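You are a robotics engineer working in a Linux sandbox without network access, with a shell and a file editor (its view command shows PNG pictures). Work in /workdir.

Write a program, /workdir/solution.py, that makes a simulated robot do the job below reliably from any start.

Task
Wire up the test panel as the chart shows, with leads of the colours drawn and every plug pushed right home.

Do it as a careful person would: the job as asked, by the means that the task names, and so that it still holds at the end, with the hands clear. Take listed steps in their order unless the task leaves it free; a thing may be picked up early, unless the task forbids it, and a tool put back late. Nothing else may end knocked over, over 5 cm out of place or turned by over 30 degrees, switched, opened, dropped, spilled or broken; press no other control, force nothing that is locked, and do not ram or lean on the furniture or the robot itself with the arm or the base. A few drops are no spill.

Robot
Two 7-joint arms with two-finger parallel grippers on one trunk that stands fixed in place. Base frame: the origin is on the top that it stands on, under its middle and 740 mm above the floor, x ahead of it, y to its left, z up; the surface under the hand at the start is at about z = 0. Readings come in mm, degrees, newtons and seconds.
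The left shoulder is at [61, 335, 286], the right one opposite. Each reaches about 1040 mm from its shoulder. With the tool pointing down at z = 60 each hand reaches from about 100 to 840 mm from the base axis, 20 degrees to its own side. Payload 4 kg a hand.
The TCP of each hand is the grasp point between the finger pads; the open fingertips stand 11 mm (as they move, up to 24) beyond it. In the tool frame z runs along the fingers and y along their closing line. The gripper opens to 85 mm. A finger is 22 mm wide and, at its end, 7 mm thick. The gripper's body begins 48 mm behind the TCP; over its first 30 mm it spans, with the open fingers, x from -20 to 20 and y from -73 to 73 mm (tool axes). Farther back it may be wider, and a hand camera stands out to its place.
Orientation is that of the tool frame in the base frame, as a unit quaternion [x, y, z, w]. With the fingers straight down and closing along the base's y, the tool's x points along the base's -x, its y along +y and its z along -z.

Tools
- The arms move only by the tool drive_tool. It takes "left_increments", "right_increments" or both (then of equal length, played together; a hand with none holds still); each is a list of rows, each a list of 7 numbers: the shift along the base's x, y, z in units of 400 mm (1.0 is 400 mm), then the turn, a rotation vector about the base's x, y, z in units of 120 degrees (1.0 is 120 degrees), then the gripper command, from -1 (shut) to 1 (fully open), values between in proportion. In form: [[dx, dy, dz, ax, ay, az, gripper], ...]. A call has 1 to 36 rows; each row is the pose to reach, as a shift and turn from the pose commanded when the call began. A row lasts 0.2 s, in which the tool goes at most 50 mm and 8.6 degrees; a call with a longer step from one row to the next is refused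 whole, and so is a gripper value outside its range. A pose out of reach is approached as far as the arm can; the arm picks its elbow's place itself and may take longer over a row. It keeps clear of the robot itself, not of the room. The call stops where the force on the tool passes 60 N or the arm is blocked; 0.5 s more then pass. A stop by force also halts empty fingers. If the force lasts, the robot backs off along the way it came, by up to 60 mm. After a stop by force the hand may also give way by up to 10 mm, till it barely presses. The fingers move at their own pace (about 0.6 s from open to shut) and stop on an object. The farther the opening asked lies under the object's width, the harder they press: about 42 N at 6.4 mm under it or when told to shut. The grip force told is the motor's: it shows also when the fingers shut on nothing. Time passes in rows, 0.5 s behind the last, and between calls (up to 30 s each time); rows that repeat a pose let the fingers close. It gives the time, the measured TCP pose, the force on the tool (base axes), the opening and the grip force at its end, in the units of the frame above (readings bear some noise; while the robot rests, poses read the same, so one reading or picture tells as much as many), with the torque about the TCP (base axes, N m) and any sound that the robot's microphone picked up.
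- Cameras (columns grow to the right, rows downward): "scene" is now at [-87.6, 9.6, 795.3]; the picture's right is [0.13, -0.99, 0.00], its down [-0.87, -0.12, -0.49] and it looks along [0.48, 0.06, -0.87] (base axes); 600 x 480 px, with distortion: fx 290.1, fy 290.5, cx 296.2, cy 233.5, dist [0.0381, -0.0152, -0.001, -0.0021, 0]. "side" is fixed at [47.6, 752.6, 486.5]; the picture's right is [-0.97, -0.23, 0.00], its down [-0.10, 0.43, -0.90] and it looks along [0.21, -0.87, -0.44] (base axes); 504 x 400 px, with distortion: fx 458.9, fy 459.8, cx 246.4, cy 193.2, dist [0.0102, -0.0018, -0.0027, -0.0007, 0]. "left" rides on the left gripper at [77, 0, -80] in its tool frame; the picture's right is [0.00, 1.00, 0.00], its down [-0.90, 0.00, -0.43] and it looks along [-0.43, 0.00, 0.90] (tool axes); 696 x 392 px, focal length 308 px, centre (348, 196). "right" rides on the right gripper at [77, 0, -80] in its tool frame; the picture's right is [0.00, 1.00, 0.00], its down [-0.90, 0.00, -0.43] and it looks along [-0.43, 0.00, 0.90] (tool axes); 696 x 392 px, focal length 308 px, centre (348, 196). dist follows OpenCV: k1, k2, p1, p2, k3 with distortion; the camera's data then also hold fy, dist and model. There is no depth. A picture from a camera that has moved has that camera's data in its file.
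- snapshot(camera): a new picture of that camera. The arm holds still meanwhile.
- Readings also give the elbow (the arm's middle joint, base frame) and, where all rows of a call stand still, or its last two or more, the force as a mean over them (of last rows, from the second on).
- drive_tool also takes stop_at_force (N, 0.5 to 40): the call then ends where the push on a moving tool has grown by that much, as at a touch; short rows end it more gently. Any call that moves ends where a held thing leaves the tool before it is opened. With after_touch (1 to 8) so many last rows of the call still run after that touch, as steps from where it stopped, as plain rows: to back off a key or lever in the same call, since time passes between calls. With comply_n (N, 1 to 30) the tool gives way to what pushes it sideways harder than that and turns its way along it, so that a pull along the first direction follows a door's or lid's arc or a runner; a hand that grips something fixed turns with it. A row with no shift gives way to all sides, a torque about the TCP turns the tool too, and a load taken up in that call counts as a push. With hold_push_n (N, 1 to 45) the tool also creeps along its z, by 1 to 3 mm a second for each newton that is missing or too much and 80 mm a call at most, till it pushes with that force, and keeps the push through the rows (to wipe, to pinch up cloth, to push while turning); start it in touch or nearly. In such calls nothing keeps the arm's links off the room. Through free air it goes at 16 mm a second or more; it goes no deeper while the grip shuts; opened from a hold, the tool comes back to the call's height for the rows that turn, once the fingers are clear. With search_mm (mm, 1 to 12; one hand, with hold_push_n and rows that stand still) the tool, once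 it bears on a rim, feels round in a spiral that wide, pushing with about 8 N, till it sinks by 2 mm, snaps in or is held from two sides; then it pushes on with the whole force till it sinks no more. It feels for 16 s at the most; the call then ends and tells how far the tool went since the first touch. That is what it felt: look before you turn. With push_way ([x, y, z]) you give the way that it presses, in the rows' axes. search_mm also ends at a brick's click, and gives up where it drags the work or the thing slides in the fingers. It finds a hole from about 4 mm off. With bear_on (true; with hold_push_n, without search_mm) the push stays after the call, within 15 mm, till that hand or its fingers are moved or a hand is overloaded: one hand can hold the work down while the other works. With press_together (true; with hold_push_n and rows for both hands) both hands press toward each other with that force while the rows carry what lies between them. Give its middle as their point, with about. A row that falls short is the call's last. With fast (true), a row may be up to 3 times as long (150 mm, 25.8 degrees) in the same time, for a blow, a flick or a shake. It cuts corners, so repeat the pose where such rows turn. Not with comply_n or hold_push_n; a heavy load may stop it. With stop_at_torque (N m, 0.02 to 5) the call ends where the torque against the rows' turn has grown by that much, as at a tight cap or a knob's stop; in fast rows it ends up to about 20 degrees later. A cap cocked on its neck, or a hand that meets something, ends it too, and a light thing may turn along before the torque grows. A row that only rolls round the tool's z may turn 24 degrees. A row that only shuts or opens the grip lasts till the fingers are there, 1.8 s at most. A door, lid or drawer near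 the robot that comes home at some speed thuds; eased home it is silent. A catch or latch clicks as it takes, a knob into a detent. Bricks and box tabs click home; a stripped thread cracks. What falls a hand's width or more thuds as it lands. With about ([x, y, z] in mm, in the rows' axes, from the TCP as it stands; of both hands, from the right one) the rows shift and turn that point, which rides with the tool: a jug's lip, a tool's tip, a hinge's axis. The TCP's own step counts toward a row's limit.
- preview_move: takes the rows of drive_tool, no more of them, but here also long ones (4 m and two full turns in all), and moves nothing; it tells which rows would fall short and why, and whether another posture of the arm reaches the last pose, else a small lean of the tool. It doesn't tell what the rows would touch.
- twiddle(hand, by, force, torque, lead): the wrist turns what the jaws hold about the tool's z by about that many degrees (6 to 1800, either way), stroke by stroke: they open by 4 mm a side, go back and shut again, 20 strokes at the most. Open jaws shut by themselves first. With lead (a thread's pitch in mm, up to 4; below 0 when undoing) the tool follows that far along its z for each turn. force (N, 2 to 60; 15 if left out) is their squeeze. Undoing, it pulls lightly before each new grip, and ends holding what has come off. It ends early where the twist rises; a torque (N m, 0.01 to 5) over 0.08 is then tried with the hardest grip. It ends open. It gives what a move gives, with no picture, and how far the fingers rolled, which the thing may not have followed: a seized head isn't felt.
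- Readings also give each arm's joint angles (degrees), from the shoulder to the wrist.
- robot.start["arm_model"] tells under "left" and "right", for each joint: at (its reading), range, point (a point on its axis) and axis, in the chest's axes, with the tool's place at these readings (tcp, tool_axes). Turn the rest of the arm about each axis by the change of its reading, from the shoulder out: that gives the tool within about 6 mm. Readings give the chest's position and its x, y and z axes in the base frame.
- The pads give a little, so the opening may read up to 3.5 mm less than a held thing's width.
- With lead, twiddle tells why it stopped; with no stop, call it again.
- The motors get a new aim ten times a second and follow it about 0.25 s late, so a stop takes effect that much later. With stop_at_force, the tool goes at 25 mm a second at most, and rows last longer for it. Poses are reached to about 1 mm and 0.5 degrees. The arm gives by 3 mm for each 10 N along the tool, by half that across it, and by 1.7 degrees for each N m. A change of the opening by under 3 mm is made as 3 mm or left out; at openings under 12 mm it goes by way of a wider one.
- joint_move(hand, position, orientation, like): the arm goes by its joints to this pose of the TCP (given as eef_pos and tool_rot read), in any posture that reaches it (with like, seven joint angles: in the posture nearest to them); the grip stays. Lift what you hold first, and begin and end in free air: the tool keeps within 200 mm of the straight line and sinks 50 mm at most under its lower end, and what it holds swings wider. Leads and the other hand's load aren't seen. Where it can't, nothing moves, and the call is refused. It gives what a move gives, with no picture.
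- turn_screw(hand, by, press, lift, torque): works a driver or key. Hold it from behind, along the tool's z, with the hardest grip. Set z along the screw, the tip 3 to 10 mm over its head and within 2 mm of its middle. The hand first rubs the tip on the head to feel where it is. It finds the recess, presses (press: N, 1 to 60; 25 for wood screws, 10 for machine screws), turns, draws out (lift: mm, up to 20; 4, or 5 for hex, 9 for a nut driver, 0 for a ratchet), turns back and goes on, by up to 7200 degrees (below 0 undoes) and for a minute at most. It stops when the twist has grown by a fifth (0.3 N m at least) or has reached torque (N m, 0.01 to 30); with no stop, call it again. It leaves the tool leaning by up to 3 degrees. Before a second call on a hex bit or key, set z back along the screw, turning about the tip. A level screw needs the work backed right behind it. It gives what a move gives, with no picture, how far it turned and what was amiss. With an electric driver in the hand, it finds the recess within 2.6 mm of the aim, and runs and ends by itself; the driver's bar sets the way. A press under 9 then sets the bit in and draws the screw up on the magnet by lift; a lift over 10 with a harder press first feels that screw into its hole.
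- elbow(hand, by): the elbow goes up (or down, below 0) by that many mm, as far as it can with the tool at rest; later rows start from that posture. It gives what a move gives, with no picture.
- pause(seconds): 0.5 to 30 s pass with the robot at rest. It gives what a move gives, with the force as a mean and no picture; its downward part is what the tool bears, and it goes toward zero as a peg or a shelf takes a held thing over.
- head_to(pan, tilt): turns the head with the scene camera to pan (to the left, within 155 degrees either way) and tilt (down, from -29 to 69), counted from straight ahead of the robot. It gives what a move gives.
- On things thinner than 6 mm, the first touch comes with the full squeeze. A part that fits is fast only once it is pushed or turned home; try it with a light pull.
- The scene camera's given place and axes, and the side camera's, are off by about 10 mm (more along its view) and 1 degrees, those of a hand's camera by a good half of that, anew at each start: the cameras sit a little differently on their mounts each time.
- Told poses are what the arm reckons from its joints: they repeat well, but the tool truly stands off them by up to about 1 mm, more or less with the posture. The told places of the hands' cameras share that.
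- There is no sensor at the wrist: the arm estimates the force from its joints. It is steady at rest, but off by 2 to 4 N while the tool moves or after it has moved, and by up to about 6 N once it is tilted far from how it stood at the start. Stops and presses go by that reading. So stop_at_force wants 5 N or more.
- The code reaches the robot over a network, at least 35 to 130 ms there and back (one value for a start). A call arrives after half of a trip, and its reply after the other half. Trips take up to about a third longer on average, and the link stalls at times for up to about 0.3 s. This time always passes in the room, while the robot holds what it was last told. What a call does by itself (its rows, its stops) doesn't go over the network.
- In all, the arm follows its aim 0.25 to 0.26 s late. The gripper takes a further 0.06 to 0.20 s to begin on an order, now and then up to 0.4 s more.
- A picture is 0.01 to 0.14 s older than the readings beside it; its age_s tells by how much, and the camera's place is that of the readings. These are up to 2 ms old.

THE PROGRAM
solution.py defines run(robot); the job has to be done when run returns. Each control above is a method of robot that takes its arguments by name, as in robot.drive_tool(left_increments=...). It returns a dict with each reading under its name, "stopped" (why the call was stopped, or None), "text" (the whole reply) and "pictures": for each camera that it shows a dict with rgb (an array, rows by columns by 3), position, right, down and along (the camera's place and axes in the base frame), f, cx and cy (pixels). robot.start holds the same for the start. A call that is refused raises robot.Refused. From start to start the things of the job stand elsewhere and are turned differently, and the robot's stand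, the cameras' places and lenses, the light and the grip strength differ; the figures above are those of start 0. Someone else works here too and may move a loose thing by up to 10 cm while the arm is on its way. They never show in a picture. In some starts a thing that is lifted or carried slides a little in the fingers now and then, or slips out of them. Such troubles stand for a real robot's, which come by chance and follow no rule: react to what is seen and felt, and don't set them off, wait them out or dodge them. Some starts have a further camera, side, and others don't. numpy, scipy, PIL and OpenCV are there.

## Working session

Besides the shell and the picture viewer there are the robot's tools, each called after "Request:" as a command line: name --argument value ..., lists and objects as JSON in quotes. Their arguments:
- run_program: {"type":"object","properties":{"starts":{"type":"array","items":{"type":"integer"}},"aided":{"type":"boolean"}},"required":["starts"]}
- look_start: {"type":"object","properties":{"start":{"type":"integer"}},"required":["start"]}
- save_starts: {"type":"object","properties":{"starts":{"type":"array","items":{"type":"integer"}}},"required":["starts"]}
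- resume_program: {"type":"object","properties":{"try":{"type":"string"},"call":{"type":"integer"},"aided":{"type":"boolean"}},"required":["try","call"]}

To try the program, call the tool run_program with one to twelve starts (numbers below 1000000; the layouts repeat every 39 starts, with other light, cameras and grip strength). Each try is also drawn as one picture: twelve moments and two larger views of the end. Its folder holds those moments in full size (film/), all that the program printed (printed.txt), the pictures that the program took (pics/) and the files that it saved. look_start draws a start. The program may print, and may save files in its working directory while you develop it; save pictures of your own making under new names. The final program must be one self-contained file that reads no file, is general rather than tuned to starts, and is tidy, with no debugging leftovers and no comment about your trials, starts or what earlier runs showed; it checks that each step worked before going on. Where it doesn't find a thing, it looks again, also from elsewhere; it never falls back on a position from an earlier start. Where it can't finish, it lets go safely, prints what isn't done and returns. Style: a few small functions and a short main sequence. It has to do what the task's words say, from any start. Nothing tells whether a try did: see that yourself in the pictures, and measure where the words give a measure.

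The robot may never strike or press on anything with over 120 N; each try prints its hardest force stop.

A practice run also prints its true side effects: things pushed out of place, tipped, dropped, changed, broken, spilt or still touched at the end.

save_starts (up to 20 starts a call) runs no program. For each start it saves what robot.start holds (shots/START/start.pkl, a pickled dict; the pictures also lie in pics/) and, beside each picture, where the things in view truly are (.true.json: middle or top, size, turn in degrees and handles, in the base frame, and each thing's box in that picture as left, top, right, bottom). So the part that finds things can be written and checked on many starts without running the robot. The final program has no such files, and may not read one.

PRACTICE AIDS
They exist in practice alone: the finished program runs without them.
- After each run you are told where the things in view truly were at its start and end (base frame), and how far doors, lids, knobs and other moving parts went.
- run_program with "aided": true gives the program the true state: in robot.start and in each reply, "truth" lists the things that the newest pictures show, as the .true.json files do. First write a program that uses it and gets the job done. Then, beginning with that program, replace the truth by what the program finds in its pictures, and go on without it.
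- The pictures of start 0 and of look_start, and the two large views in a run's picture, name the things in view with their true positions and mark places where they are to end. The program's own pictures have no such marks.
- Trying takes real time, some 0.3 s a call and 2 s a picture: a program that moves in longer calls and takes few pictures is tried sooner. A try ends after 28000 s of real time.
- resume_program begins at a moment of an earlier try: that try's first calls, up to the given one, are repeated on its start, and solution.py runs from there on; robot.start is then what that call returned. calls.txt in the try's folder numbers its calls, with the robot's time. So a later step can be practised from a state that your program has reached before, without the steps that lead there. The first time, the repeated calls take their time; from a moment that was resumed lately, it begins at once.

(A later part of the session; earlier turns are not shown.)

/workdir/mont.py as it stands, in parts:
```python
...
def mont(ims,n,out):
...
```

View /workdir/v/m0.png

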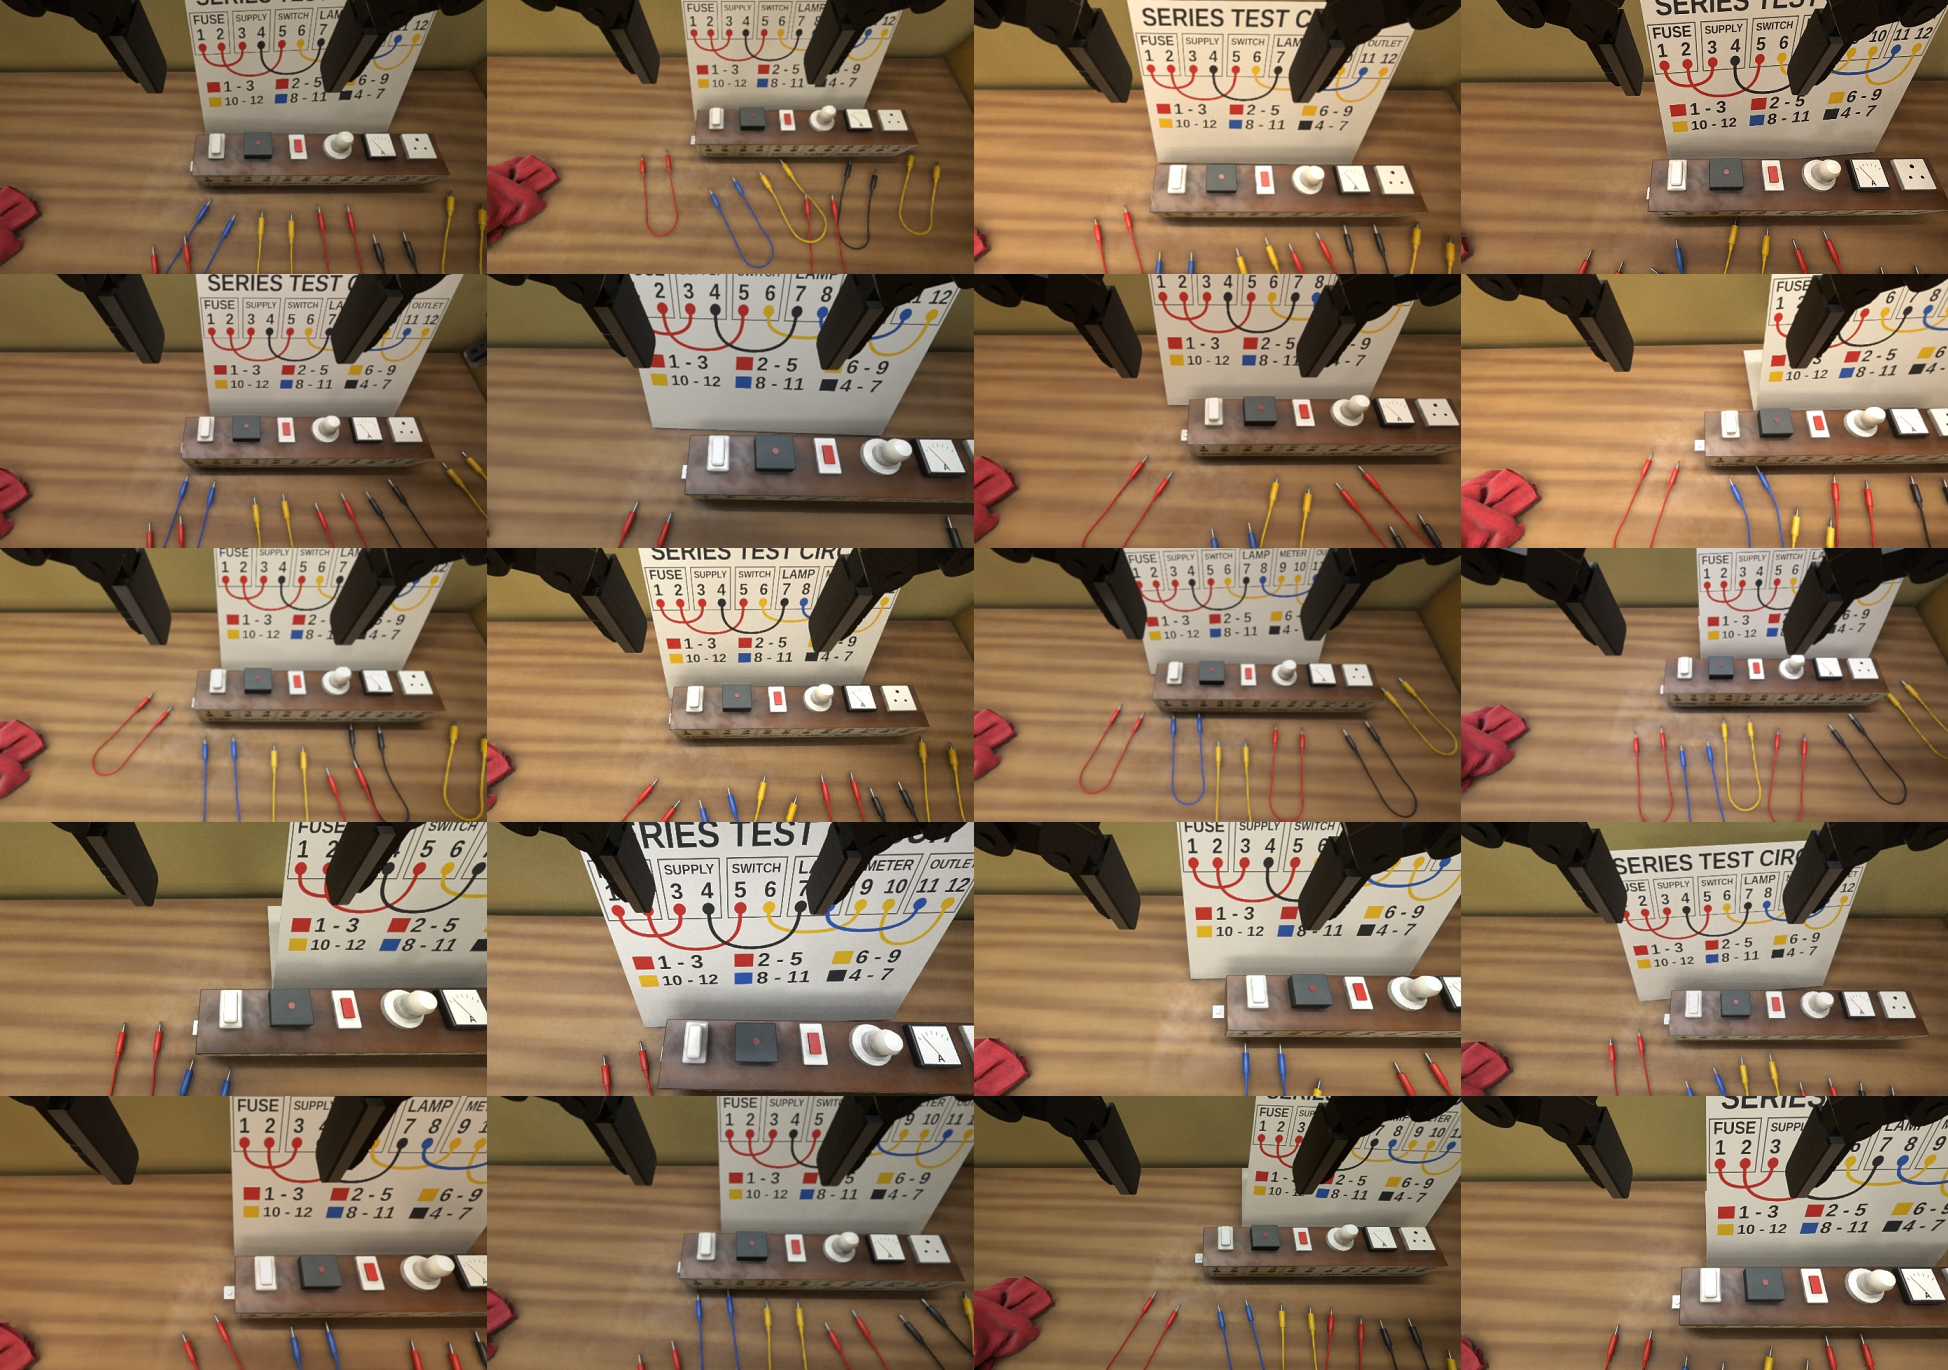

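View /workdir/v/m1.png

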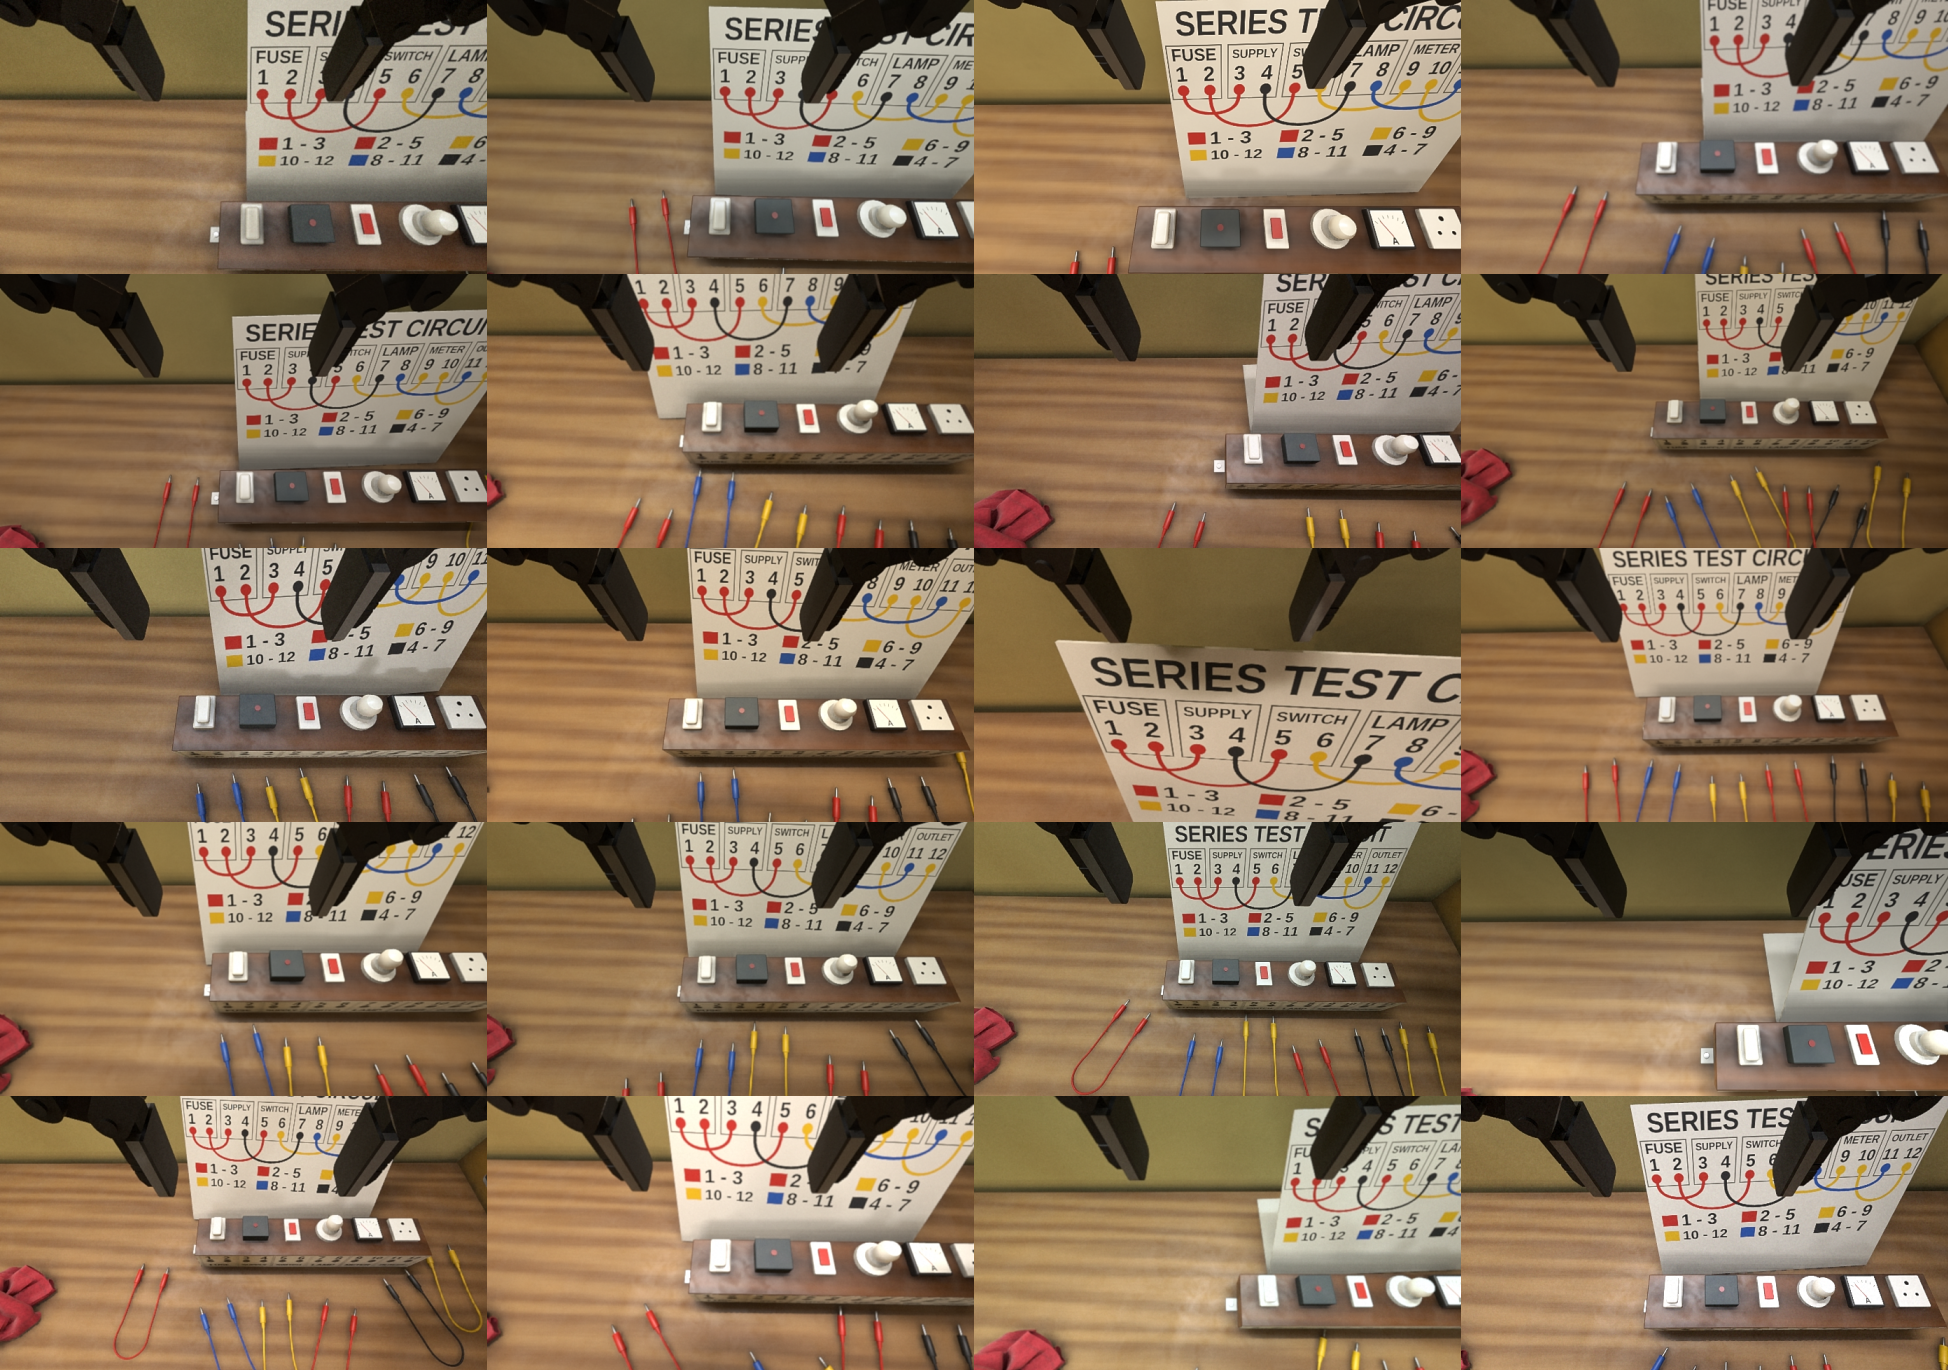

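```bash
cd /workdir && cat > lib0.py <<'E'
import numpy as np, cv2, json
from scipy.spatial.transform import Rotation as Rot
DOWN=Rot.from_quat([0,1,0,0])
def ori(yaw=0,tilt=0,roll=0):
    return Rot.from_euler('ZYX',[yaw,-tilt,roll],degrees=True)*DOWN
class Arm:
    def __init__(s,robot,name):
        s.r=robot;s.n=name;s.st=robot.start;s.open=85.
    @property
    def pos(s):return np.array(s.st[s.n+'_eef_pos'],float)
    @property
    def rot(s):return Rot.from_quat(s.st[s.n+'_tool_rot'])
    def show(s,tag=''):
        st=s.st;n=s.n
        e=(s.rot*DOWN.inv()).as_euler('ZYX',degrees=True)
        print(tag,'t',st['t'],st[n+'_eef_pos'],np.round(e,2),'F',st[n+'_ft_force'],'T',st[n+'_ft_torque'],'w',st[n+'_width'],st[n+'_grip_force'],st[n+'_joint angles'],st['stopped'],[ (k,v) for k,v in st.items() if 'sound' in k])
    def move(s,pos=None,rot=None,opening=None,step=40,hold=0,**kw):
        d=np.zeros(3) if pos is None else np.array(pos,float)-s.pos
        w=np.zeros(3) if rot is None else (rot*s.rot.inv()).as_rotvec(degrees=True)
        if opening is not None:s.open=opening
        n=int(min(36-hold,max(1,np.ceil(np.linalg.norm(d)/step),np.ceil(np.linalg.norm(w)/8))))
        rows=[[*(d*k/n/400),*(w*k/n/120),s.open/42.5-1] for k in list(range(1,n+1))+[n]*hold]
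        s.st=s.r.drive_tool(**{s.n+'_increments':[[float(x) for x in r] for r in rows]},**kw)
        s.show()
        return s.st
    def snap(s,cam=None):
        s.st=s.r.snapshot(camera=cam or s.n)
        return s.st['pictures'][cam or s.n]
E
cat lib0.py - > solution.py <<'E'
def run(robot):
    L=Arm(robot,'left');R=Arm(robot,'right')
    st=R.move([350,-350,350],ori())
    print(st['text'],st.keys(),list(st['pictures']))
    L.move([250,30,250],ori());L.snap()
    print(L.st['text'])
    L.move([250,30,120],ori(0,25));L.snap()
    L.move([330,130,60],ori(0,25));L.snap()
    L.move([330,0,60],ori(0,25));L.snap()
    L.move([330,-120,60],ori(0,25));L.snap()
    L.move([330,0,60],ori(30,0));L.snap()
    L.move([330,0,60],ori(-30,0));L.snap()
    L.move([292,49,100],ori(-6,0),opening=30);L.snap()
    L.move([288,49,45],ori(-6,0));L.snap();L.snap('side')
    L.move([288,49,45],ori(-6,0),opening=0,hold=3);L.snap()
    L.move([288,49,45],ori(-6,0),opening=30,hold=3)
    L.move([288,49,10],ori(-6,0),stop_at_force=6)
    print(L.st['text'])
    L.move(L.pos+[0,0,4]);L.snap()
    L.move(opening=0,hold=3);L.snap();L.snap('side')
    L.move(L.pos+[0,0,30]);L.snap();L.snap('side')
    print(L.st['truth'])
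E
```

```text
(no output)
```

Request:
run_program --starts '[0]' --aided true

```text
start 0: the program crashed; ended at 4 s after 3 calls; force stops 0; side effects: none; picture: runs/003_start0/film.png
truly, at the start (base frame, mm): red patch lead middle [149.0, 247.0, 4.0]; red banana plug middle [235.0, 303.0, 6.0], turned -73.0 degrees; red banana plug middle [252.0, 246.0, 6.0], turned -75.0 degrees; red patch lead middle [209.0, -42.0, 3.0]; red banana plug middle [307.0, -11.0, 6.0], turned -89.0 degrees; red banana plug middle [308.0, -69.0, 6.0], turned -89.0 degrees; yellow patch lead middle [235.0, -260.0, 3.0]; yellow banana plug middle [337.0, -278.0, 6.0], turned -116.0 degrees; yellow banana plug middle [311.0, -330.0, 6.0], turned -116.0 degrees; yellow patch lead middle [197.0, 87.0, 3.0]; yellow banana plug middle [298.0, 106.0, 6.0], turned -96.0 degrees; yellow banana plug middle [292.0, 49.0, 6.0], turned -96.0 degrees; blue patch lead middle [223.0, 242.0, 3.0]; blue banana plug middle [323.0, 220.0, 6.0], turned -120.0 degrees; blue banana plug middle [295.0, 169.0, 6.0], turned -119.0 degrees; black patch lead middle [155.0, -143.0, 3.0]
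truly, at the end (base frame, mm): red patch lead middle [149.0, 247.0, 4.0]; red banana plug middle [235.0, 303.0, 6.0], turned -73.0 degrees; red banana plug middle [252.0, 246.0, 6.0], turned -75.0 degrees; red patch lead middle [209.0, -42.0, 3.0]; red banana plug middle [307.0, -11.0, 6.0], turned -89.0 degrees; red banana plug middle [308.0, -69.0, 6.0], turned -89.0 degrees; yellow patch lead middle [235.0, -260.0, 3.0]; yellow banana plug middle [337.0, -278.0, 6.0], turned -116.0 degrees; yellow banana plug middle [311.0, -330.0, 6.0], turned -116.0 degrees; yellow patch lead middle [197.0, 87.0, 3.0]; yellow banana plug middle [298.0, 106.0, 6.0], turned -96.0 degrees; yellow banana plug middle [292.0, 49.0, 6.0], turned -96.0 degrees; blue patch lead middle [223.0, 242.0, 3.0]; blue banana plug middle [323.0, 220.0, 6.0], turned -120.0 degrees; blue banana plug middle [295.0, 169.0, 6.0], turned -119.0 degrees; black patch lead middle [155.0, -143.0, 3.0]
71.7, 14.9, -93.4, 96.6, 15.5, 84.2, 157.2] stopped in row 4 (right hand): the arm was blocked; the commanded pose is now the measured one []
t: 1.5
left_eef_pos: [349.4, 140.5, 375.0]
left_tool_rot: [-0.001, 1.0, 0.0, 0.0]
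left_ft_force: [0.5, -1.4, -0.4]
left_ft_torque: [0.22, 0.01, 0.01]
left_width: 85.3
left_grip_force: 0.0
left_joint angles: [7.7, 5.8, -28.3, 88.7, 2.7, 86.2, 143.9]
left_elbow: [100.2, 331.2, 705.0]
right_eef_pos: [368.2, -302.9, 356.2]
right_tool_rot: [-0.004, 1.0, -0.003, 0.004]
right_ft_force: [-0.5, 0.8, 0.5]
right_ft_torque: [-0.07, -0.07, -0.03]
right_width: 85.3
right_grip_force: 0.1
right_joint angles: [-71.7, 14.9, -93.4, 96.6, 15.5, 84.2, 157.2]
right_elbow: [79.9, -430.1, 694.0]
right joints allow a turn about the tool's z of: [350.0, -70.0]
the right upper arm leant on something, up to 25 N
chest position: [0.1, -0.1, 285.8]
chest axes: [[1.0, -0.0001, 0.0], [0.0001, 1.0, -0.0002], [0.0, 0.0002, 1.0]]
head pan, tilt: [7.6, 60.8]
stops so far: 1
stopped in row 4 (right hand): the arm was blocked; the commanded pose is now the measured one dict_keys(['stopped', 'text', 't', 'left_eef_pos', 'left_tool_rot', 'left_ft_force', 'left_ft_torque', 'left_width', 'left_grip_force', 'left_joint angles', 'left_elbow', 'right_eef_pos', 'right_tool_rot', 'right_ft_force', 'right_ft_torque', 'right_width', 'right_grip_force', 'right_joint angles', 'right_elbow', "right joints allow a turn about the tool's z of", 'the right upper arm leant on something, up to 25 N', 'chest position', 'chest axes', 'head pan, tilt', 'stops so far', 'stopped in row 4 (right hand)', 'truth', 'pictures']) []
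 t 3.9 [250.3, 29.9, 250.2] [0.11 0.   0.  ] F [0.1, -0.3, -0.9] T [0.11, -0.15, -0.09] w 85.3 0.1 [27.0, 13.4, -37.0, 105.4, 8.9, 64.1, 112.7] None []
taken
Traceback (most recent call last):
  File "solution.py", line 35, in run
    L.move([250,30,120],ori(0,25));L.snap()
    ~~~~~~^^^^^^^^^^^^^^^^^^^^^^^^
  File "solution.py", line 18, in move
    d=np.zeros(3) if pos is None else np.array(pos,float)-s.pos
                                                          ^^^^^
  File "solution.py", line 10, in pos
    def pos(s):return np.array(s.st[s.n+'_eef_pos'],float)
                               ~~~~^^^^^^^^^^^^^^^^
KeyError: 'left_eef_pos'
```

```bash
cd /workdir && cat > geo.py <<'E'
import numpy as np,cv2,pickle,json,glob
def proj(p,X):
    d=X-np.array(p['position'])
    z=d@np.array(p['along']);x=d@np.array(p['right'])/z;y=d@np.array(p['down'])/z
    if 'dist' in p:
        k1,k2,p1,p2,k3=p['dist'];r=x*x+y*y;g=1+k1*r+k2*r*r
        x,y=x*g+2*p1*x*y+p2*(r+2*x*x),y*g+p1*(r+2*y*y)+2*p2*x*y
    return np.stack([np.where(z>0,p['f']*x+p['cx'],-9),p.get('fy',p['f'])*y+p['cy']],-1)
def top(p,x0=-100,x1=800,y0=-700,y1=600,s=2.,z=0):
    X,Y=np.meshgrid(np.arange(x1,x0,-s),np.arange(y1,y0,-s),indexing='ij')
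    uv=proj(p,np.stack([X,Y,X*0+z],-1)).astype(np.float32)
    return cv2.remap(np.ascontiguousarray(p['rgb'][...,::-1]),uv,None,cv2.INTER_LINEAR)
def start(s):return pickle.load(open(f'shots/{s}/start.pkl','rb'))
def load(f):
    p=json.load(open(f[:-4]+'.json'));p['rgb']=cv2.imread(f)[...,::-1].copy()
    for k in('position','right','down','along'):p[k]=np.array(p[k])
    return p
E
python3 -c "
from geo import *;from mont import *
ims=[]
for s in range(39):
  d=start(s)
  a=top(d['pictures']['right'],s=4.);b=top(d['pictures']['left'],s=4.);c=top(d['pictures']['scene'],s=4.)
  im=np.where(b.any(2,keepdims=True),b,c);im[:,150:]=np.where(a.any(2,keepdims=True),a,c)[:,150:]
  for y in(-400,-500):cv2.line(im,((600-y)//4,0),((600-y)//4,300),(255,255,0),1)
  cv2.putText(im,str(s),(3,15),0,.5,(255,255,255))
  ims.append(im)
  P={}
  for f in glob.glob(f'shots/{s}/pics/*.true.json'):
    for t in json.load(open(f))['things']:P[tuple(t['centre'])]=t
  pl=np.array([t['centre']+[t['yaw']+90] for t in P.values() if 'yaw' in t])
  co=np.array(sum([t['corners'] for t in P.values() if 'corners' in t],[]))
  print(s,d['right_elbow'],d['right_joint angles'],d['left_elbow'],len(pl),pl.min(0),pl.max(0),co.min(0)[0])
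mont(ims,6,'v/m0.png')
"
```

```text
0 [159.0, -418.0, 685.1] [-37.2, 19.1, -75.2, 87.1, 18.5, 87.9, 142.1] [99.0, 331.0, 705.1] 10 [ 235. -330.    6.  -30.] [337. 303.   6.  17.] 94.0
1 [162.0, -398.1, 688.9] [-29.5, 17.6, -65.7, 87.0, 16.1, 85.7, 143.6] [74.0, 331.0, 705.8] 10 [ 311. -316.    6.  -27.] [415. 363.   6.  29.] 163.0
2 [161.8, -422.9, 684.1] [-38.2, 19.9, -78.2, 84.1, 19.5, 91.4, 141.3] [112.0, 325.0, 702.8] 10 [ 237. -310.    6.  -26.] [322. 349.   6.  24.] 88.0
3 [192.1, -349.1, 685.0] [-5.0, 19.0, -41.9, 86.1, 12.8, 79.8, 142.4] [154.1, 353.1, 694.8] 10 [ 279. -317.    6.  -16.] [395. 397.   7. 235.] 115.0
4 [192.0, -358.9, 684.0] [-9.1, 19.3, -45.3, 90.9, 14.1, 75.5, 141.9] [115.0, 320.9, 703.0] 10 [ 243. -372.    6.  -12.] [382. 292.   6.  25.] 99.0
5 [148.0, -375.1, 695.0] [-22.7, 14.1, -50.3, 98.3, 11.4, 72.8, 149.9] [180.0, 349.9, 688.9] 10 [ 262. -329.    6.  -33.] [404. 329.   6.   0.] 112.0
6 [135.0, -303.1, 699.0] [23.5, 11.2, -18.2, 83.6, 3.5, 85.7, 138.4] [236.1, 504.9, 625.9] 10 [ 276. -303.    6.  -32.] [403. 381.   6.  31.] 129.0
7 [151.0, -279.0, 694.0] [32.4, 14.5, -11.4, 82.1, 2.8, 83.7, 136.2] [143.2, 499.1, 661.9] 10 [ 224. -227.    6.  -18.] [376. 400.   6.  23.] 82.0
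8 [139.0, -425.0, 688.1] [-45.5, 17.9, -77.1, 97.9, 17.8, 78.4, 145.4] [142.9, 309.0, 698.2] 10 [ 305. -399.    6.  -35.] [468. 312.   6.  13.] 161.0
9 [188.1, -355.1, 686.0] [-7.7, 18.7, -44.4, 86.2, 13.1, 80.5, 142.6] [109.0, 327.0, 704.1] 10 [ 236. -322.    6.  -39.] [348. 282.   6.  20.] 99.0
10 [128.0, -307.0, 700.0] [23.4, 10.1, -17.3, 80.8, 2.9, 89.6, 139.6] [89.0, 329.9, 706.1] 10 [ 331. -308.    6.  -20.] [489. 384.   6.  27.] 183.0
11 [191.1, -330.9, 686.0] [2.6, 18.6, -34.4, 79.5, 10.4, 85.1, 143.5] [41.0, 343.8, 706.0] 10 [ 309. -300.    6.  -14.] [463. 348.   6.  24.] 164.0
12 [95.1, -472.0, 680.1] [100.1, -21.1, 66.9, 94.2, 19.3, 94.1, 146.9] [212.1, 325.1, 678.0] 10 [ 267. -389.    6.  -21.] [399. 318.   6.  28.] 107.0
13 [161.0, -422.8, 684.2] [-38.4, 19.8, -74.7, 93.4, 19.3, 81.7, 141.6] [185.1, 318.9, 687.9] 10 [ 219. -329.    6.  -36.] [360. 337.   6.  22.] 71.0
14 [131.1, -289.0, 699.1] [33.7, 11.3, -6.4, 80.2, 1.2, 88.5, 139.9] [243.1, 531.8, 607.1] 10 [ 289. -299.    6.  -23.] [418. 343.   6.  29.] 149.0
15 [83.1, -481.0, 677.9] [95.4, -22.0, 62.9, 96.1, 19.5, 94.1, 147.2] [208.0, 267.1, 675.0] 10 [ 286. -421.    6.    6.] [420. 256.   6.  23.] 147.0
16 [128.1, -310.0, 701.1] [21.2, 10.0, -19.5, 83.7, 3.4, 86.9, 139.4] [189.0, 421.0, 675.9] 10 [ 311. -314.    6.   -5.] [481. 359.   6.  29.] 171.0
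17 [190.0, -358.0, 685.0] [-8.9, 18.9, -45.4, 88.3, 13.6, 78.4, 142.4] [147.1, 352.1, 696.9] 10 [ 287. -293.    6.  -19.] [398. 345.   6.  22.] 151.0
18 [213.0, -266.0, 673.0] [24.7, 23.4, -14.7, 67.3, 5.7, 89.9, 141.7] [76.8, 337.2, 705.9] 10 [ 241. -232.    6.  -27.] [368. 398.   6.  12.] 98.0
19 [159.1, -428.0, 682.9] [-40.5, 20.1, -74.6, 99.0, 20.0, 76.1, 141.9] [192.1, 335.0, 685.0] 10 [ 239. -367.    6.  -18.] [353. 299.   6.  33.] 77.0
20 [193.9, -348.9, 683.8] [-5.1, 19.3, -42.1, 86.8, 13.0, 78.8, 142.1] [203.9, 387.0, 677.0] 10 [ 217. -249.    6.  -35.] [325. 353.   6.  15.] 66.0
21 [182.1, -424.1, 676.9] [-34.1, 22.3, -71.9, 97.3, 21.8, 76.4, 138.1] [200.0, 392.1, 677.9] 10 [ 211. -313.    6.   -9.] [404. 352.   6.  19.] 73.0
22 [234.9, -207.0, 647.9] [37.8, 29.7, 76.2, 83.4, -28.8, 89.0, -143.0] [304.2, 214.9, 608.9] 10 [ 266. -446.    6.  -22.] [427. 245.   6.  12.] 130.0
23 [175.9, -390.1, 686.2] [-23.4, 18.8, -60.1, 90.1, 16.5, 80.5, 142.0] [194.9, 323.1, 684.0] 10 [ 290. -329.    6.  -20.] [429. 369.   6.  25.] 159.0
24 [255.1, -418.1, 648.0] [-22.1, 31.3, -60.3, 82.1, 27.1, 82.0, 141.8] [195.0, 421.2, 673.9] 10 [ 232. -349.    6.  -37.] [396. 346.   6.   9.] 33.0
25 [207.9, -275.1, 676.1] [22.3, 22.2, -16.7, 67.3, 6.3, 91.3, 142.4] [136.0, 345.1, 700.2] 10 [ 309. -268.    6.  -21.] [389. 370.   6.  -4.] 151.0
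26 [133.0, -309.0, 700.1] [20.4, 10.6, -20.5, 88.1, 3.7, 82.0, 139.0] [189.1, 456.0, 666.2] 10 [ 277. -250.    6.  -17.] [375. 385.   6.  13.] 130.0
27 [243.0, -468.9, 639.0] [-34.7, 33.9, -78.8, 80.5, 33.2, 91.7, 139.3] [124.9, 277.9, 698.0] 10 [ 302. -345.    6.  -26.] [372. 254.   6.  26.] 167.0
28 [225.0, -438.1, 657.9] [-30.8, 28.7, -65.7, 82.9, 26.0, 85.0, 145.5] [211.0, 285.0, 676.1] 10 [ 272. -346.    6.  -15.] [381. 269.   6.  15.] 130.0
29 [136.0, -445.0, 683.9] [-52.0, 19.9, -87.8, 92.0, 20.0, 87.3, 143.4] [215.1, 288.9, 675.0] 10 [ 301. -393.    6.  -12.] [433. 235.   6.   6.] 155.0
30 [209.2, -259.1, 673.0] [28.4, 22.3, 61.5, 89.9, -19.7, 79.7, -145.0] [296.2, 269.0, 629.0] 10 [ 147. -386.    6.   -6.] [299. 305.   6.  36.] -2.0
31 [168.0, -416.0, 683.3] [-34.5, 19.9, -74.2, 85.1, 19.0, 89.2, 140.9] [151.8, 294.0, 694.9] 10 [ 275. -349.    6.  -17.] [326. 309.   6.  13.] 135.0
32 [153.0, -391.9, 692.0] [-29.0, 16.1, -63.9, 84.1, 14.5, 88.5, 145.7] [159.2, 348.0, 694.1] 10 [ 239. -314.    6.    2.] [376. 232.   6.  17.] 99.0
33 [207.0, -311.9, 680.0] [9.4, 21.0, -29.4, 79.9, 10.3, 81.7, 141.3] [142.0, 350.8, 698.0] 10 [ 285. -287.    6.  -10.] [377. 373.   6.   9.] 139.0
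34 [246.0, -419.0, 653.2] [-23.2, 30.1, -60.8, 80.6, 26.1, 84.3, 143.3] [103.0, 330.0, 703.9] 10 [ 276. -319.    6.  -30.] [370. 338.   6.  11.] 131.0
35 [198.0, -323.2, 683.1] [5.5, 19.7, -32.6, 79.2, 10.5, 84.1, 142.4] [211.1, 394.3, 674.0] 10 [ 219. -289.    6.  -29.] [341. 300.   6.  18.] 81.0
36 [186.0, -361.9, 686.0] [-10.9, 18.5, -45.9, 91.5, 13.6, 75.7, 143.2] [107.9, 326.1, 703.9] 10 [ 308. -343.    6.  -20.] [450. 369.   6.  23.] 171.0
37 [208.0, -263.3, 674.1] [26.3, 22.8, -9.2, 80.2, 3.6, 77.1, 144.3] [141.0, 384.9, 695.0] 10 [ 238. -242.    6.  -23.] [347. 401.   6.  36.] 120.0
38 [140.1, -297.7, 697.9] [25.7, 12.1, -16.6, 84.6, 3.4, 83.8, 137.8] [177.0, 481.9, 659.9] 10 [ 232. -268.    6.  -21.] [362. 369.   6.  17.] 89.0
```

View /workdir/v/m0.png

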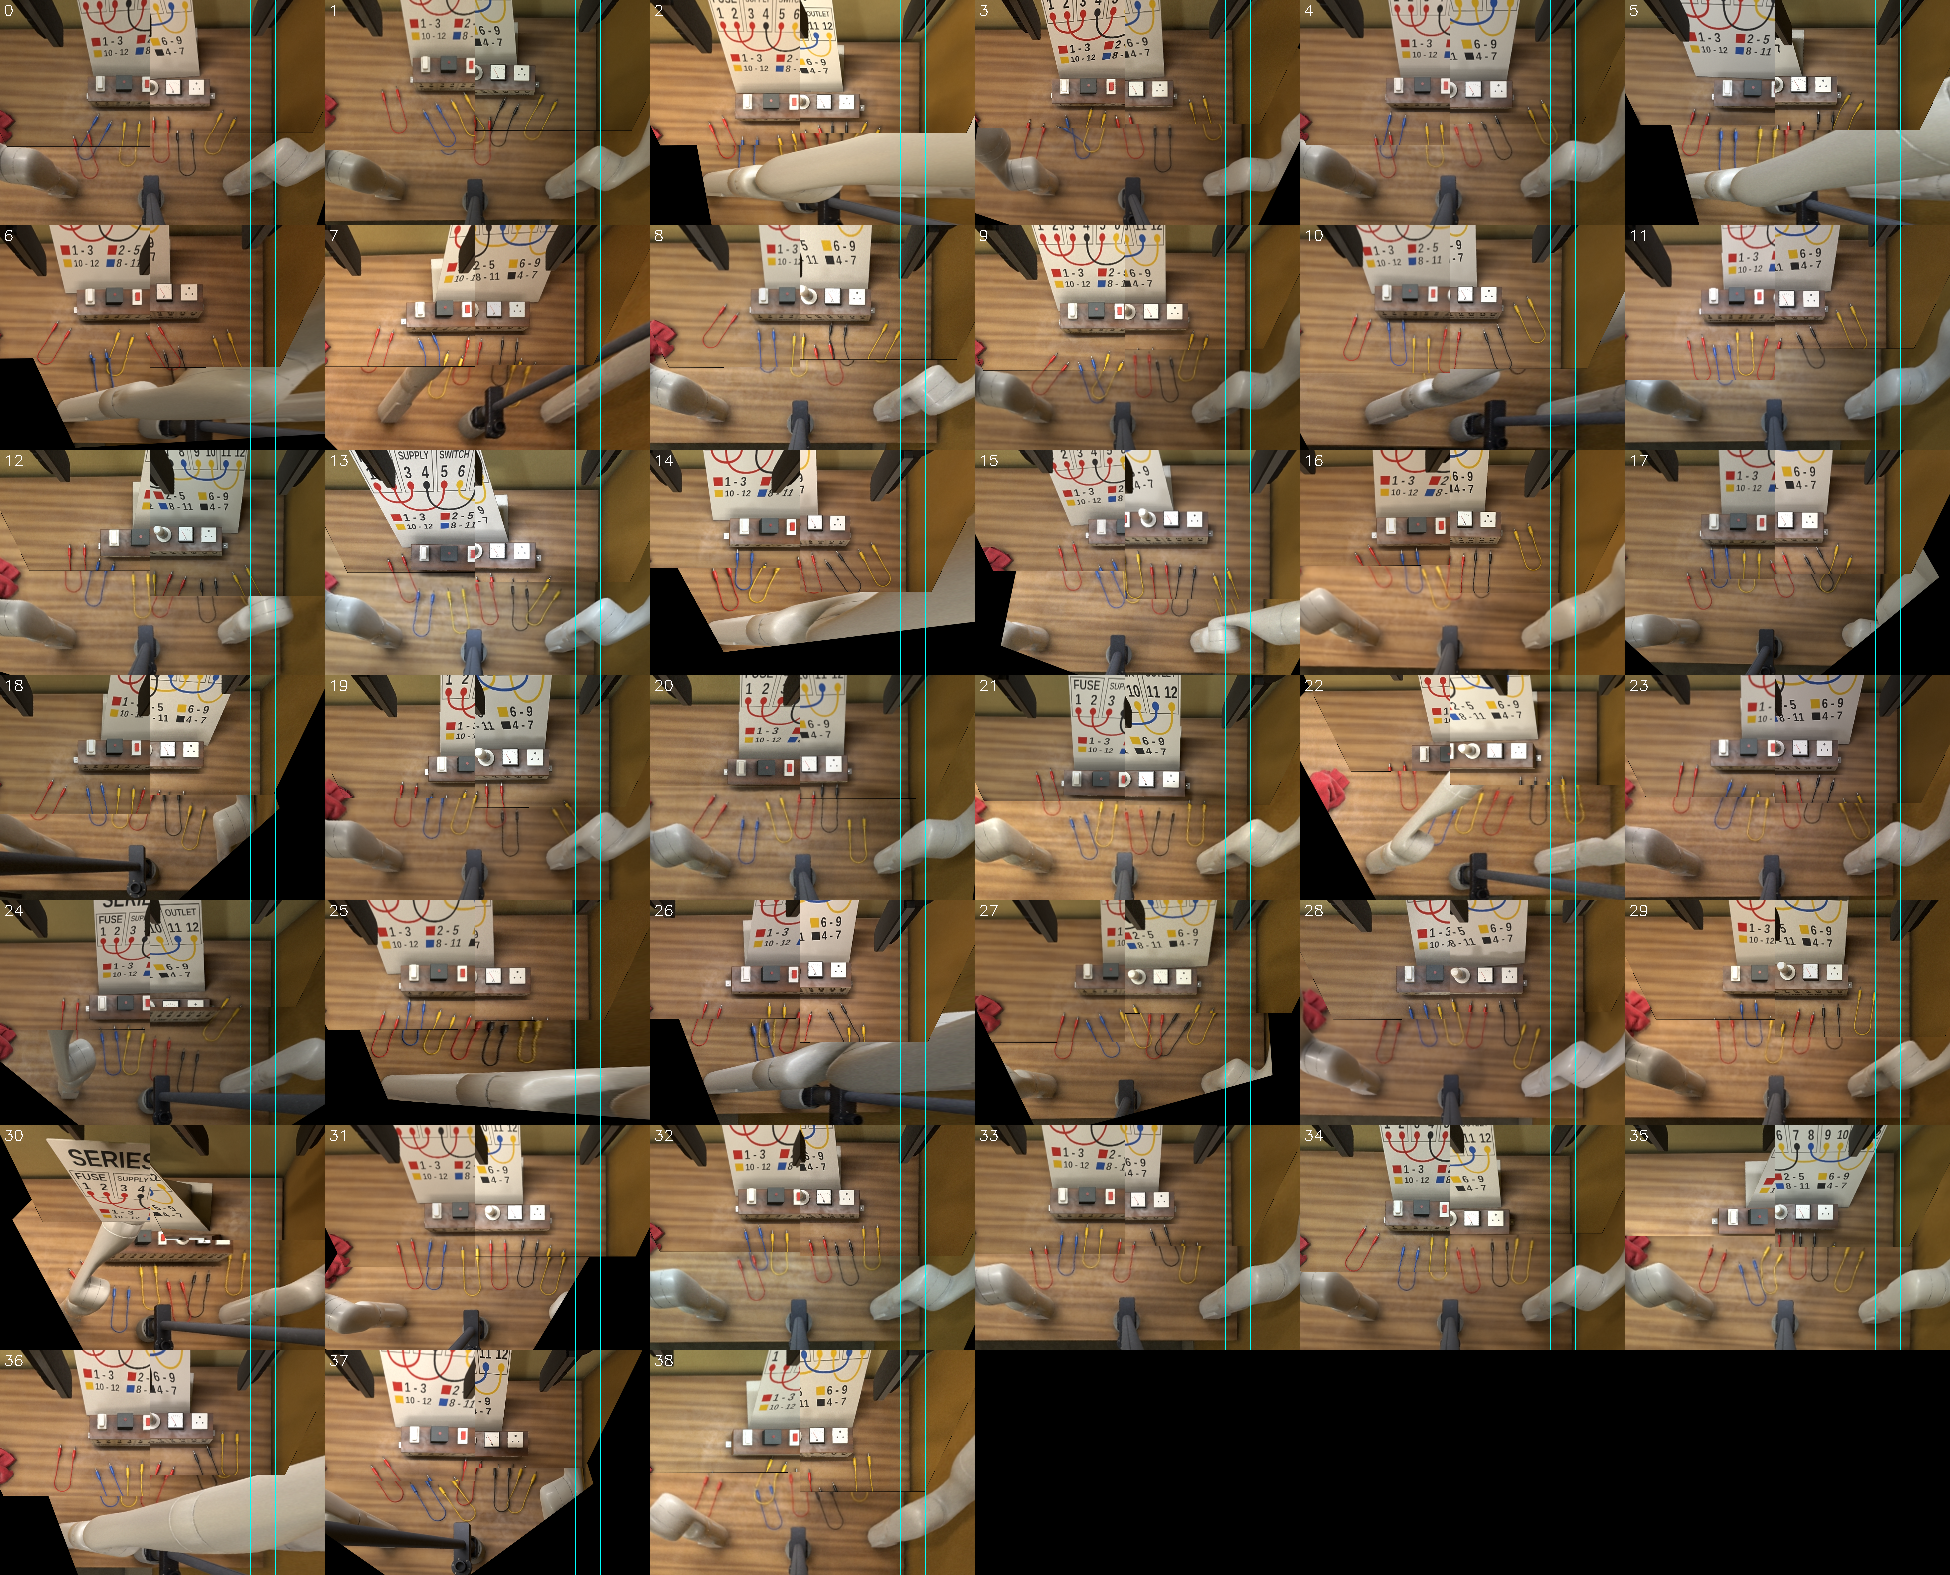

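```bash
cd /workdir && python3 - <<'E'
s=open('lib0.py').read()
s=s.replace("""        s.st=s.r.snapshot(camera=cam or s.n)
        return s.st['pictures'][cam or s.n]""","""        s.last=s.r.snapshot(camera=cam or s.n)
        return s.last['pictures'][cam or s.n]""")
s=s.replace("[ (k,v) for k,v in st.items() if 'sound' in k]","[l for l in st['text'].split('\\n') if not l.startswith(('t:','left_','right_','chest','head pan','stops so')) and 'joints allow' not in l]")
open('lib0.py','w').write(s)
E
cat lib0.py - > solution.py <<'E'
def run(robot):
    L=Arm(robot,'left');R=Arm(robot,'right')
    st=R.move([400,-220,520],ori())
    print(st['right_elbow'])
    L.move([250,30,250],ori());L.snap()
    L.move([250,30,120],ori(0,25));L.snap()
    L.move([330,130,60],ori(0,25));L.snap()
    L.move([330,0,60],ori(0,25));L.snap()
    L.move([330,-120,60],ori(0,25));L.snap()
    L.move([330,0,60],ori(30,0));L.snap()
    L.move([330,0,60],ori(-30,0));L.snap()
    L.move([292,49,100],ori(-6,0),opening=30);L.snap()
    L.move([288,49,45],ori(-6,0));L.snap();L.snap('side')
    L.move([288,49,45],ori(-6,0),opening=0,hold=3);L.snap()
    L.move([288,49,45],ori(-6,0),opening=30,hold=3)
    L.move([288,49,10],ori(-6,0),stop_at_force=6)
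    L.move(L.pos+[0,0,4]);L.snap()
    L.move(opening=0,hold=3);L.snap();L.snap('side')
    L.move(L.pos+[0,0,30]);L.snap();L.snap('side')
E
```

```text
(no output)
```

Request:
run_program --starts '[0]' --aided true

```text
start 0: the program ran to its end; ended at 29 s after 32 calls; force stops 0; side effects: tp yellow2 b is still touched; picture: runs/004_start0/film.png
truly, at the start (base frame, mm): red patch lead middle [149.0, 247.0, 4.0]; red banana plug middle [235.0, 303.0, 6.0], turned -73.0 degrees; red banana plug middle [252.0, 246.0, 6.0], turned -75.0 degrees; red patch lead middle [209.0, -42.0, 3.0]; red banana plug middle [307.0, -11.0, 6.0], turned -89.0 degrees; red banana plug middle [308.0, -69.0, 6.0], turned -89.0 degrees; yellow patch lead middle [235.0, -260.0, 3.0]; yellow banana plug middle [337.0, -278.0, 6.0], turned -116.0 degrees; yellow banana plug middle [311.0, -330.0, 6.0], turned -116.0 degrees; yellow patch lead middle [197.0, 87.0, 3.0]; yellow banana plug middle [298.0, 106.0, 6.0], turned -96.0 degrees; yellow banana plug middle [292.0, 49.0, 6.0], turned -96.0 degrees; blue patch lead middle [223.0, 242.0, 3.0]; blue banana plug middle [323.0, 220.0, 6.0], turned -120.0 degrees; blue banana plug middle [295.0, 169.0, 6.0], turned -119.0 degrees; black patch lead middle [155.0, -143.0, 3.0]
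truly, at the end (base frame, mm): red patch lead middle [149.0, 247.0, 4.0]; red banana plug middle [235.0, 303.0, 6.0], turned -73.0 degrees; red banana plug middle [252.0, 246.0, 6.0], turned -75.0 degrees; red patch lead middle [209.0, -42.0, 3.0]; red banana plug middle [307.0, -11.0, 6.0], turned -89.0 degrees; red banana plug middle [308.0, -69.0, 6.0], turned -89.0 degrees; yellow patch lead middle [235.0, -260.0, 3.0]; yellow banana plug middle [337.0, -278.0, 6.0], turned -116.0 degrees; yellow banana plug middle [311.0, -330.0, 6.0], turned -116.0 degrees; yellow patch lead middle [198.0, 87.0, 12.0]; yellow banana plug middle [298.0, 107.0, 6.0], turned -96.0 degrees; yellow banana plug middle [292.0, 49.0, 36.0], turned -96.0 degrees; blue patch lead middle [223.0, 242.0, 3.0]; blue banana plug middle [323.0, 220.0, 6.0], turned -120.0 degrees; blue banana plug middle [295.0, 169.0, 6.0], turned -119.0 degrees; black patch lead middle [155.0, -143.0, 3.0]
2.7] None []
 t 5.3 [250.4, 30.0, 120.6] [ -0.12 -25.07   0.03] F [0.1, 0.0, -0.3] T [0.16, -0.06, 0.04] w 85.3 0.1 [74.9, 21.8, -4.7, 129.5, 51.0, 34.8, 56.6] None []
 t 7.5 [329.3, 130.1, 59.5] [ -0.12 -25.07   0.03] F [-0.7, -1.3, 0.3] T [0.18, -0.26, 0.05] w 85.3 0.0 [58.4, 29.4, 4.3, 144.0, 113.7, 19.9, 12.5] None []
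 t 9.7 [330.0, -0.3, 59.9] [ -0.15 -25.07   0.15] F [0.5, 0.8, -0.7] T [-0.06, 0.03, 0.0] w 85.3 0.1 [66.4, 34.8, -0.9, 122.9, 64.6, 26.2, 53.1] None []
 t 11.1 [330.2, -120.1, 59.4] [  0.27 -24.6   -0.18] F [0.4, 0.0, -0.2] T [0.03, -0.02, 0.08] w 85.3 0.0 [65.7, 43.6, -10.3, 100.6, 51.2, 40.6, 65.8] None []
 t 12.9 [329.4, -0.3, 61.4] [29.91 -0.24 -0.42] F [0.9, -0.4, 0.6] T [-0.02, 0.04, -0.1] w 85.3 0.1 [34.2, 38.3, -24.2, 109.0, 25.1, 37.5, 76.2] None []
 t 15.2 [331.2, 0.1, 59.8] [-29.8   -0.05   0.25] F [0.1, -1.7, -1.2] T [0.09, -0.01, 0.01] w 85.3 0.0 [24.8, 43.1, -39.1, 108.0, 39.3, 43.4, 123.5] None []
 t 16.6 [291.4, 49.7, 99.8] [-5.96 -0.23  0.01] F [1.1, 0.4, 0.1] T [0.0, 0.04, -0.2] w 30.4 0.1 [22.8, 31.2, -37.9, 118.2, 29.9, 40.0, 105.8] None []
 t 18.6 [288.5, 48.2, 44.8] [-6.19  0.11 -0.01] F [-0.3, -0.1, -0.5] T [0.0, -0.07, -0.09] w 30.4 0.0 [28.5, 37.6, -31.0, 120.9, 37.2, 31.2, 99.1] None []
 t 21.1 [288.2, 49.7, 45.8] [-6.07  0.11 -0.01] F [1.7, -1.7, -1.4] T [0.15, 0.21, -0.1] w 0.0 31.0 [28.3, 37.4, -31.1, 121.1, 37.2, 31.2, 99.2] None []
 t 22.6 [288.0, 48.4, 44.5] [-6.19  0.11 -0.01] F [-0.2, -0.9, -1.0] T [0.09, -0.06, -0.07] w 29.9 0.0 [28.6, 37.6, -31.0, 121.0, 37.3, 31.1, 99.0] None []
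 t 24.5 [286.6, 48.9, 23.4] [-6.31  0.11 -0.01] F [-0.7, -0.1, 0.3] T [0.03, -0.01, -0.02] w 29.9 0.0 [31.1, 40.0, -27.7, 121.9, 40.4, 27.4, 96.2] stopped in row 1 (left hand): the force on the tool changed by as much as was asked; the commanded pose now lies on the row's line, as far along as the tool got ["stopped in row 1 (left hand): the force on the tool changed by as much as was asked; the commanded pose now lies on the row's line, as far along as the tool got"]
 t 25.4 [288.0, 48.6, 27.6] [-5.73  0.    0.  ] F [-0.1, -1.6, -1.9] T [0.22, -0.02, -0.14] w 29.9 0.0 [30.6, 39.5, -28.3, 121.7, 39.7, 28.1, 96.4] None []
 t 27.3 [287.5, 49.1, 27.2] [-5.73  0.    0.  ] F [1.2, -2.0, -0.7] T [0.26, 0.17, -0.08] w 11.6 41.6 [30.6, 39.5, -28.2, 121.8, 39.8, 28.0, 96.3] None []
 t 28.5 [287.7, 49.5, 57.8] [-5.84  0.    0.  ] F [-0.8, -0.4, -1.2] T [0.13, -0.07, -0.1] w 11.6 41.5 [27.0, 36.0, -33.1, 120.7, 35.9, 33.2, 99.8] None []
```

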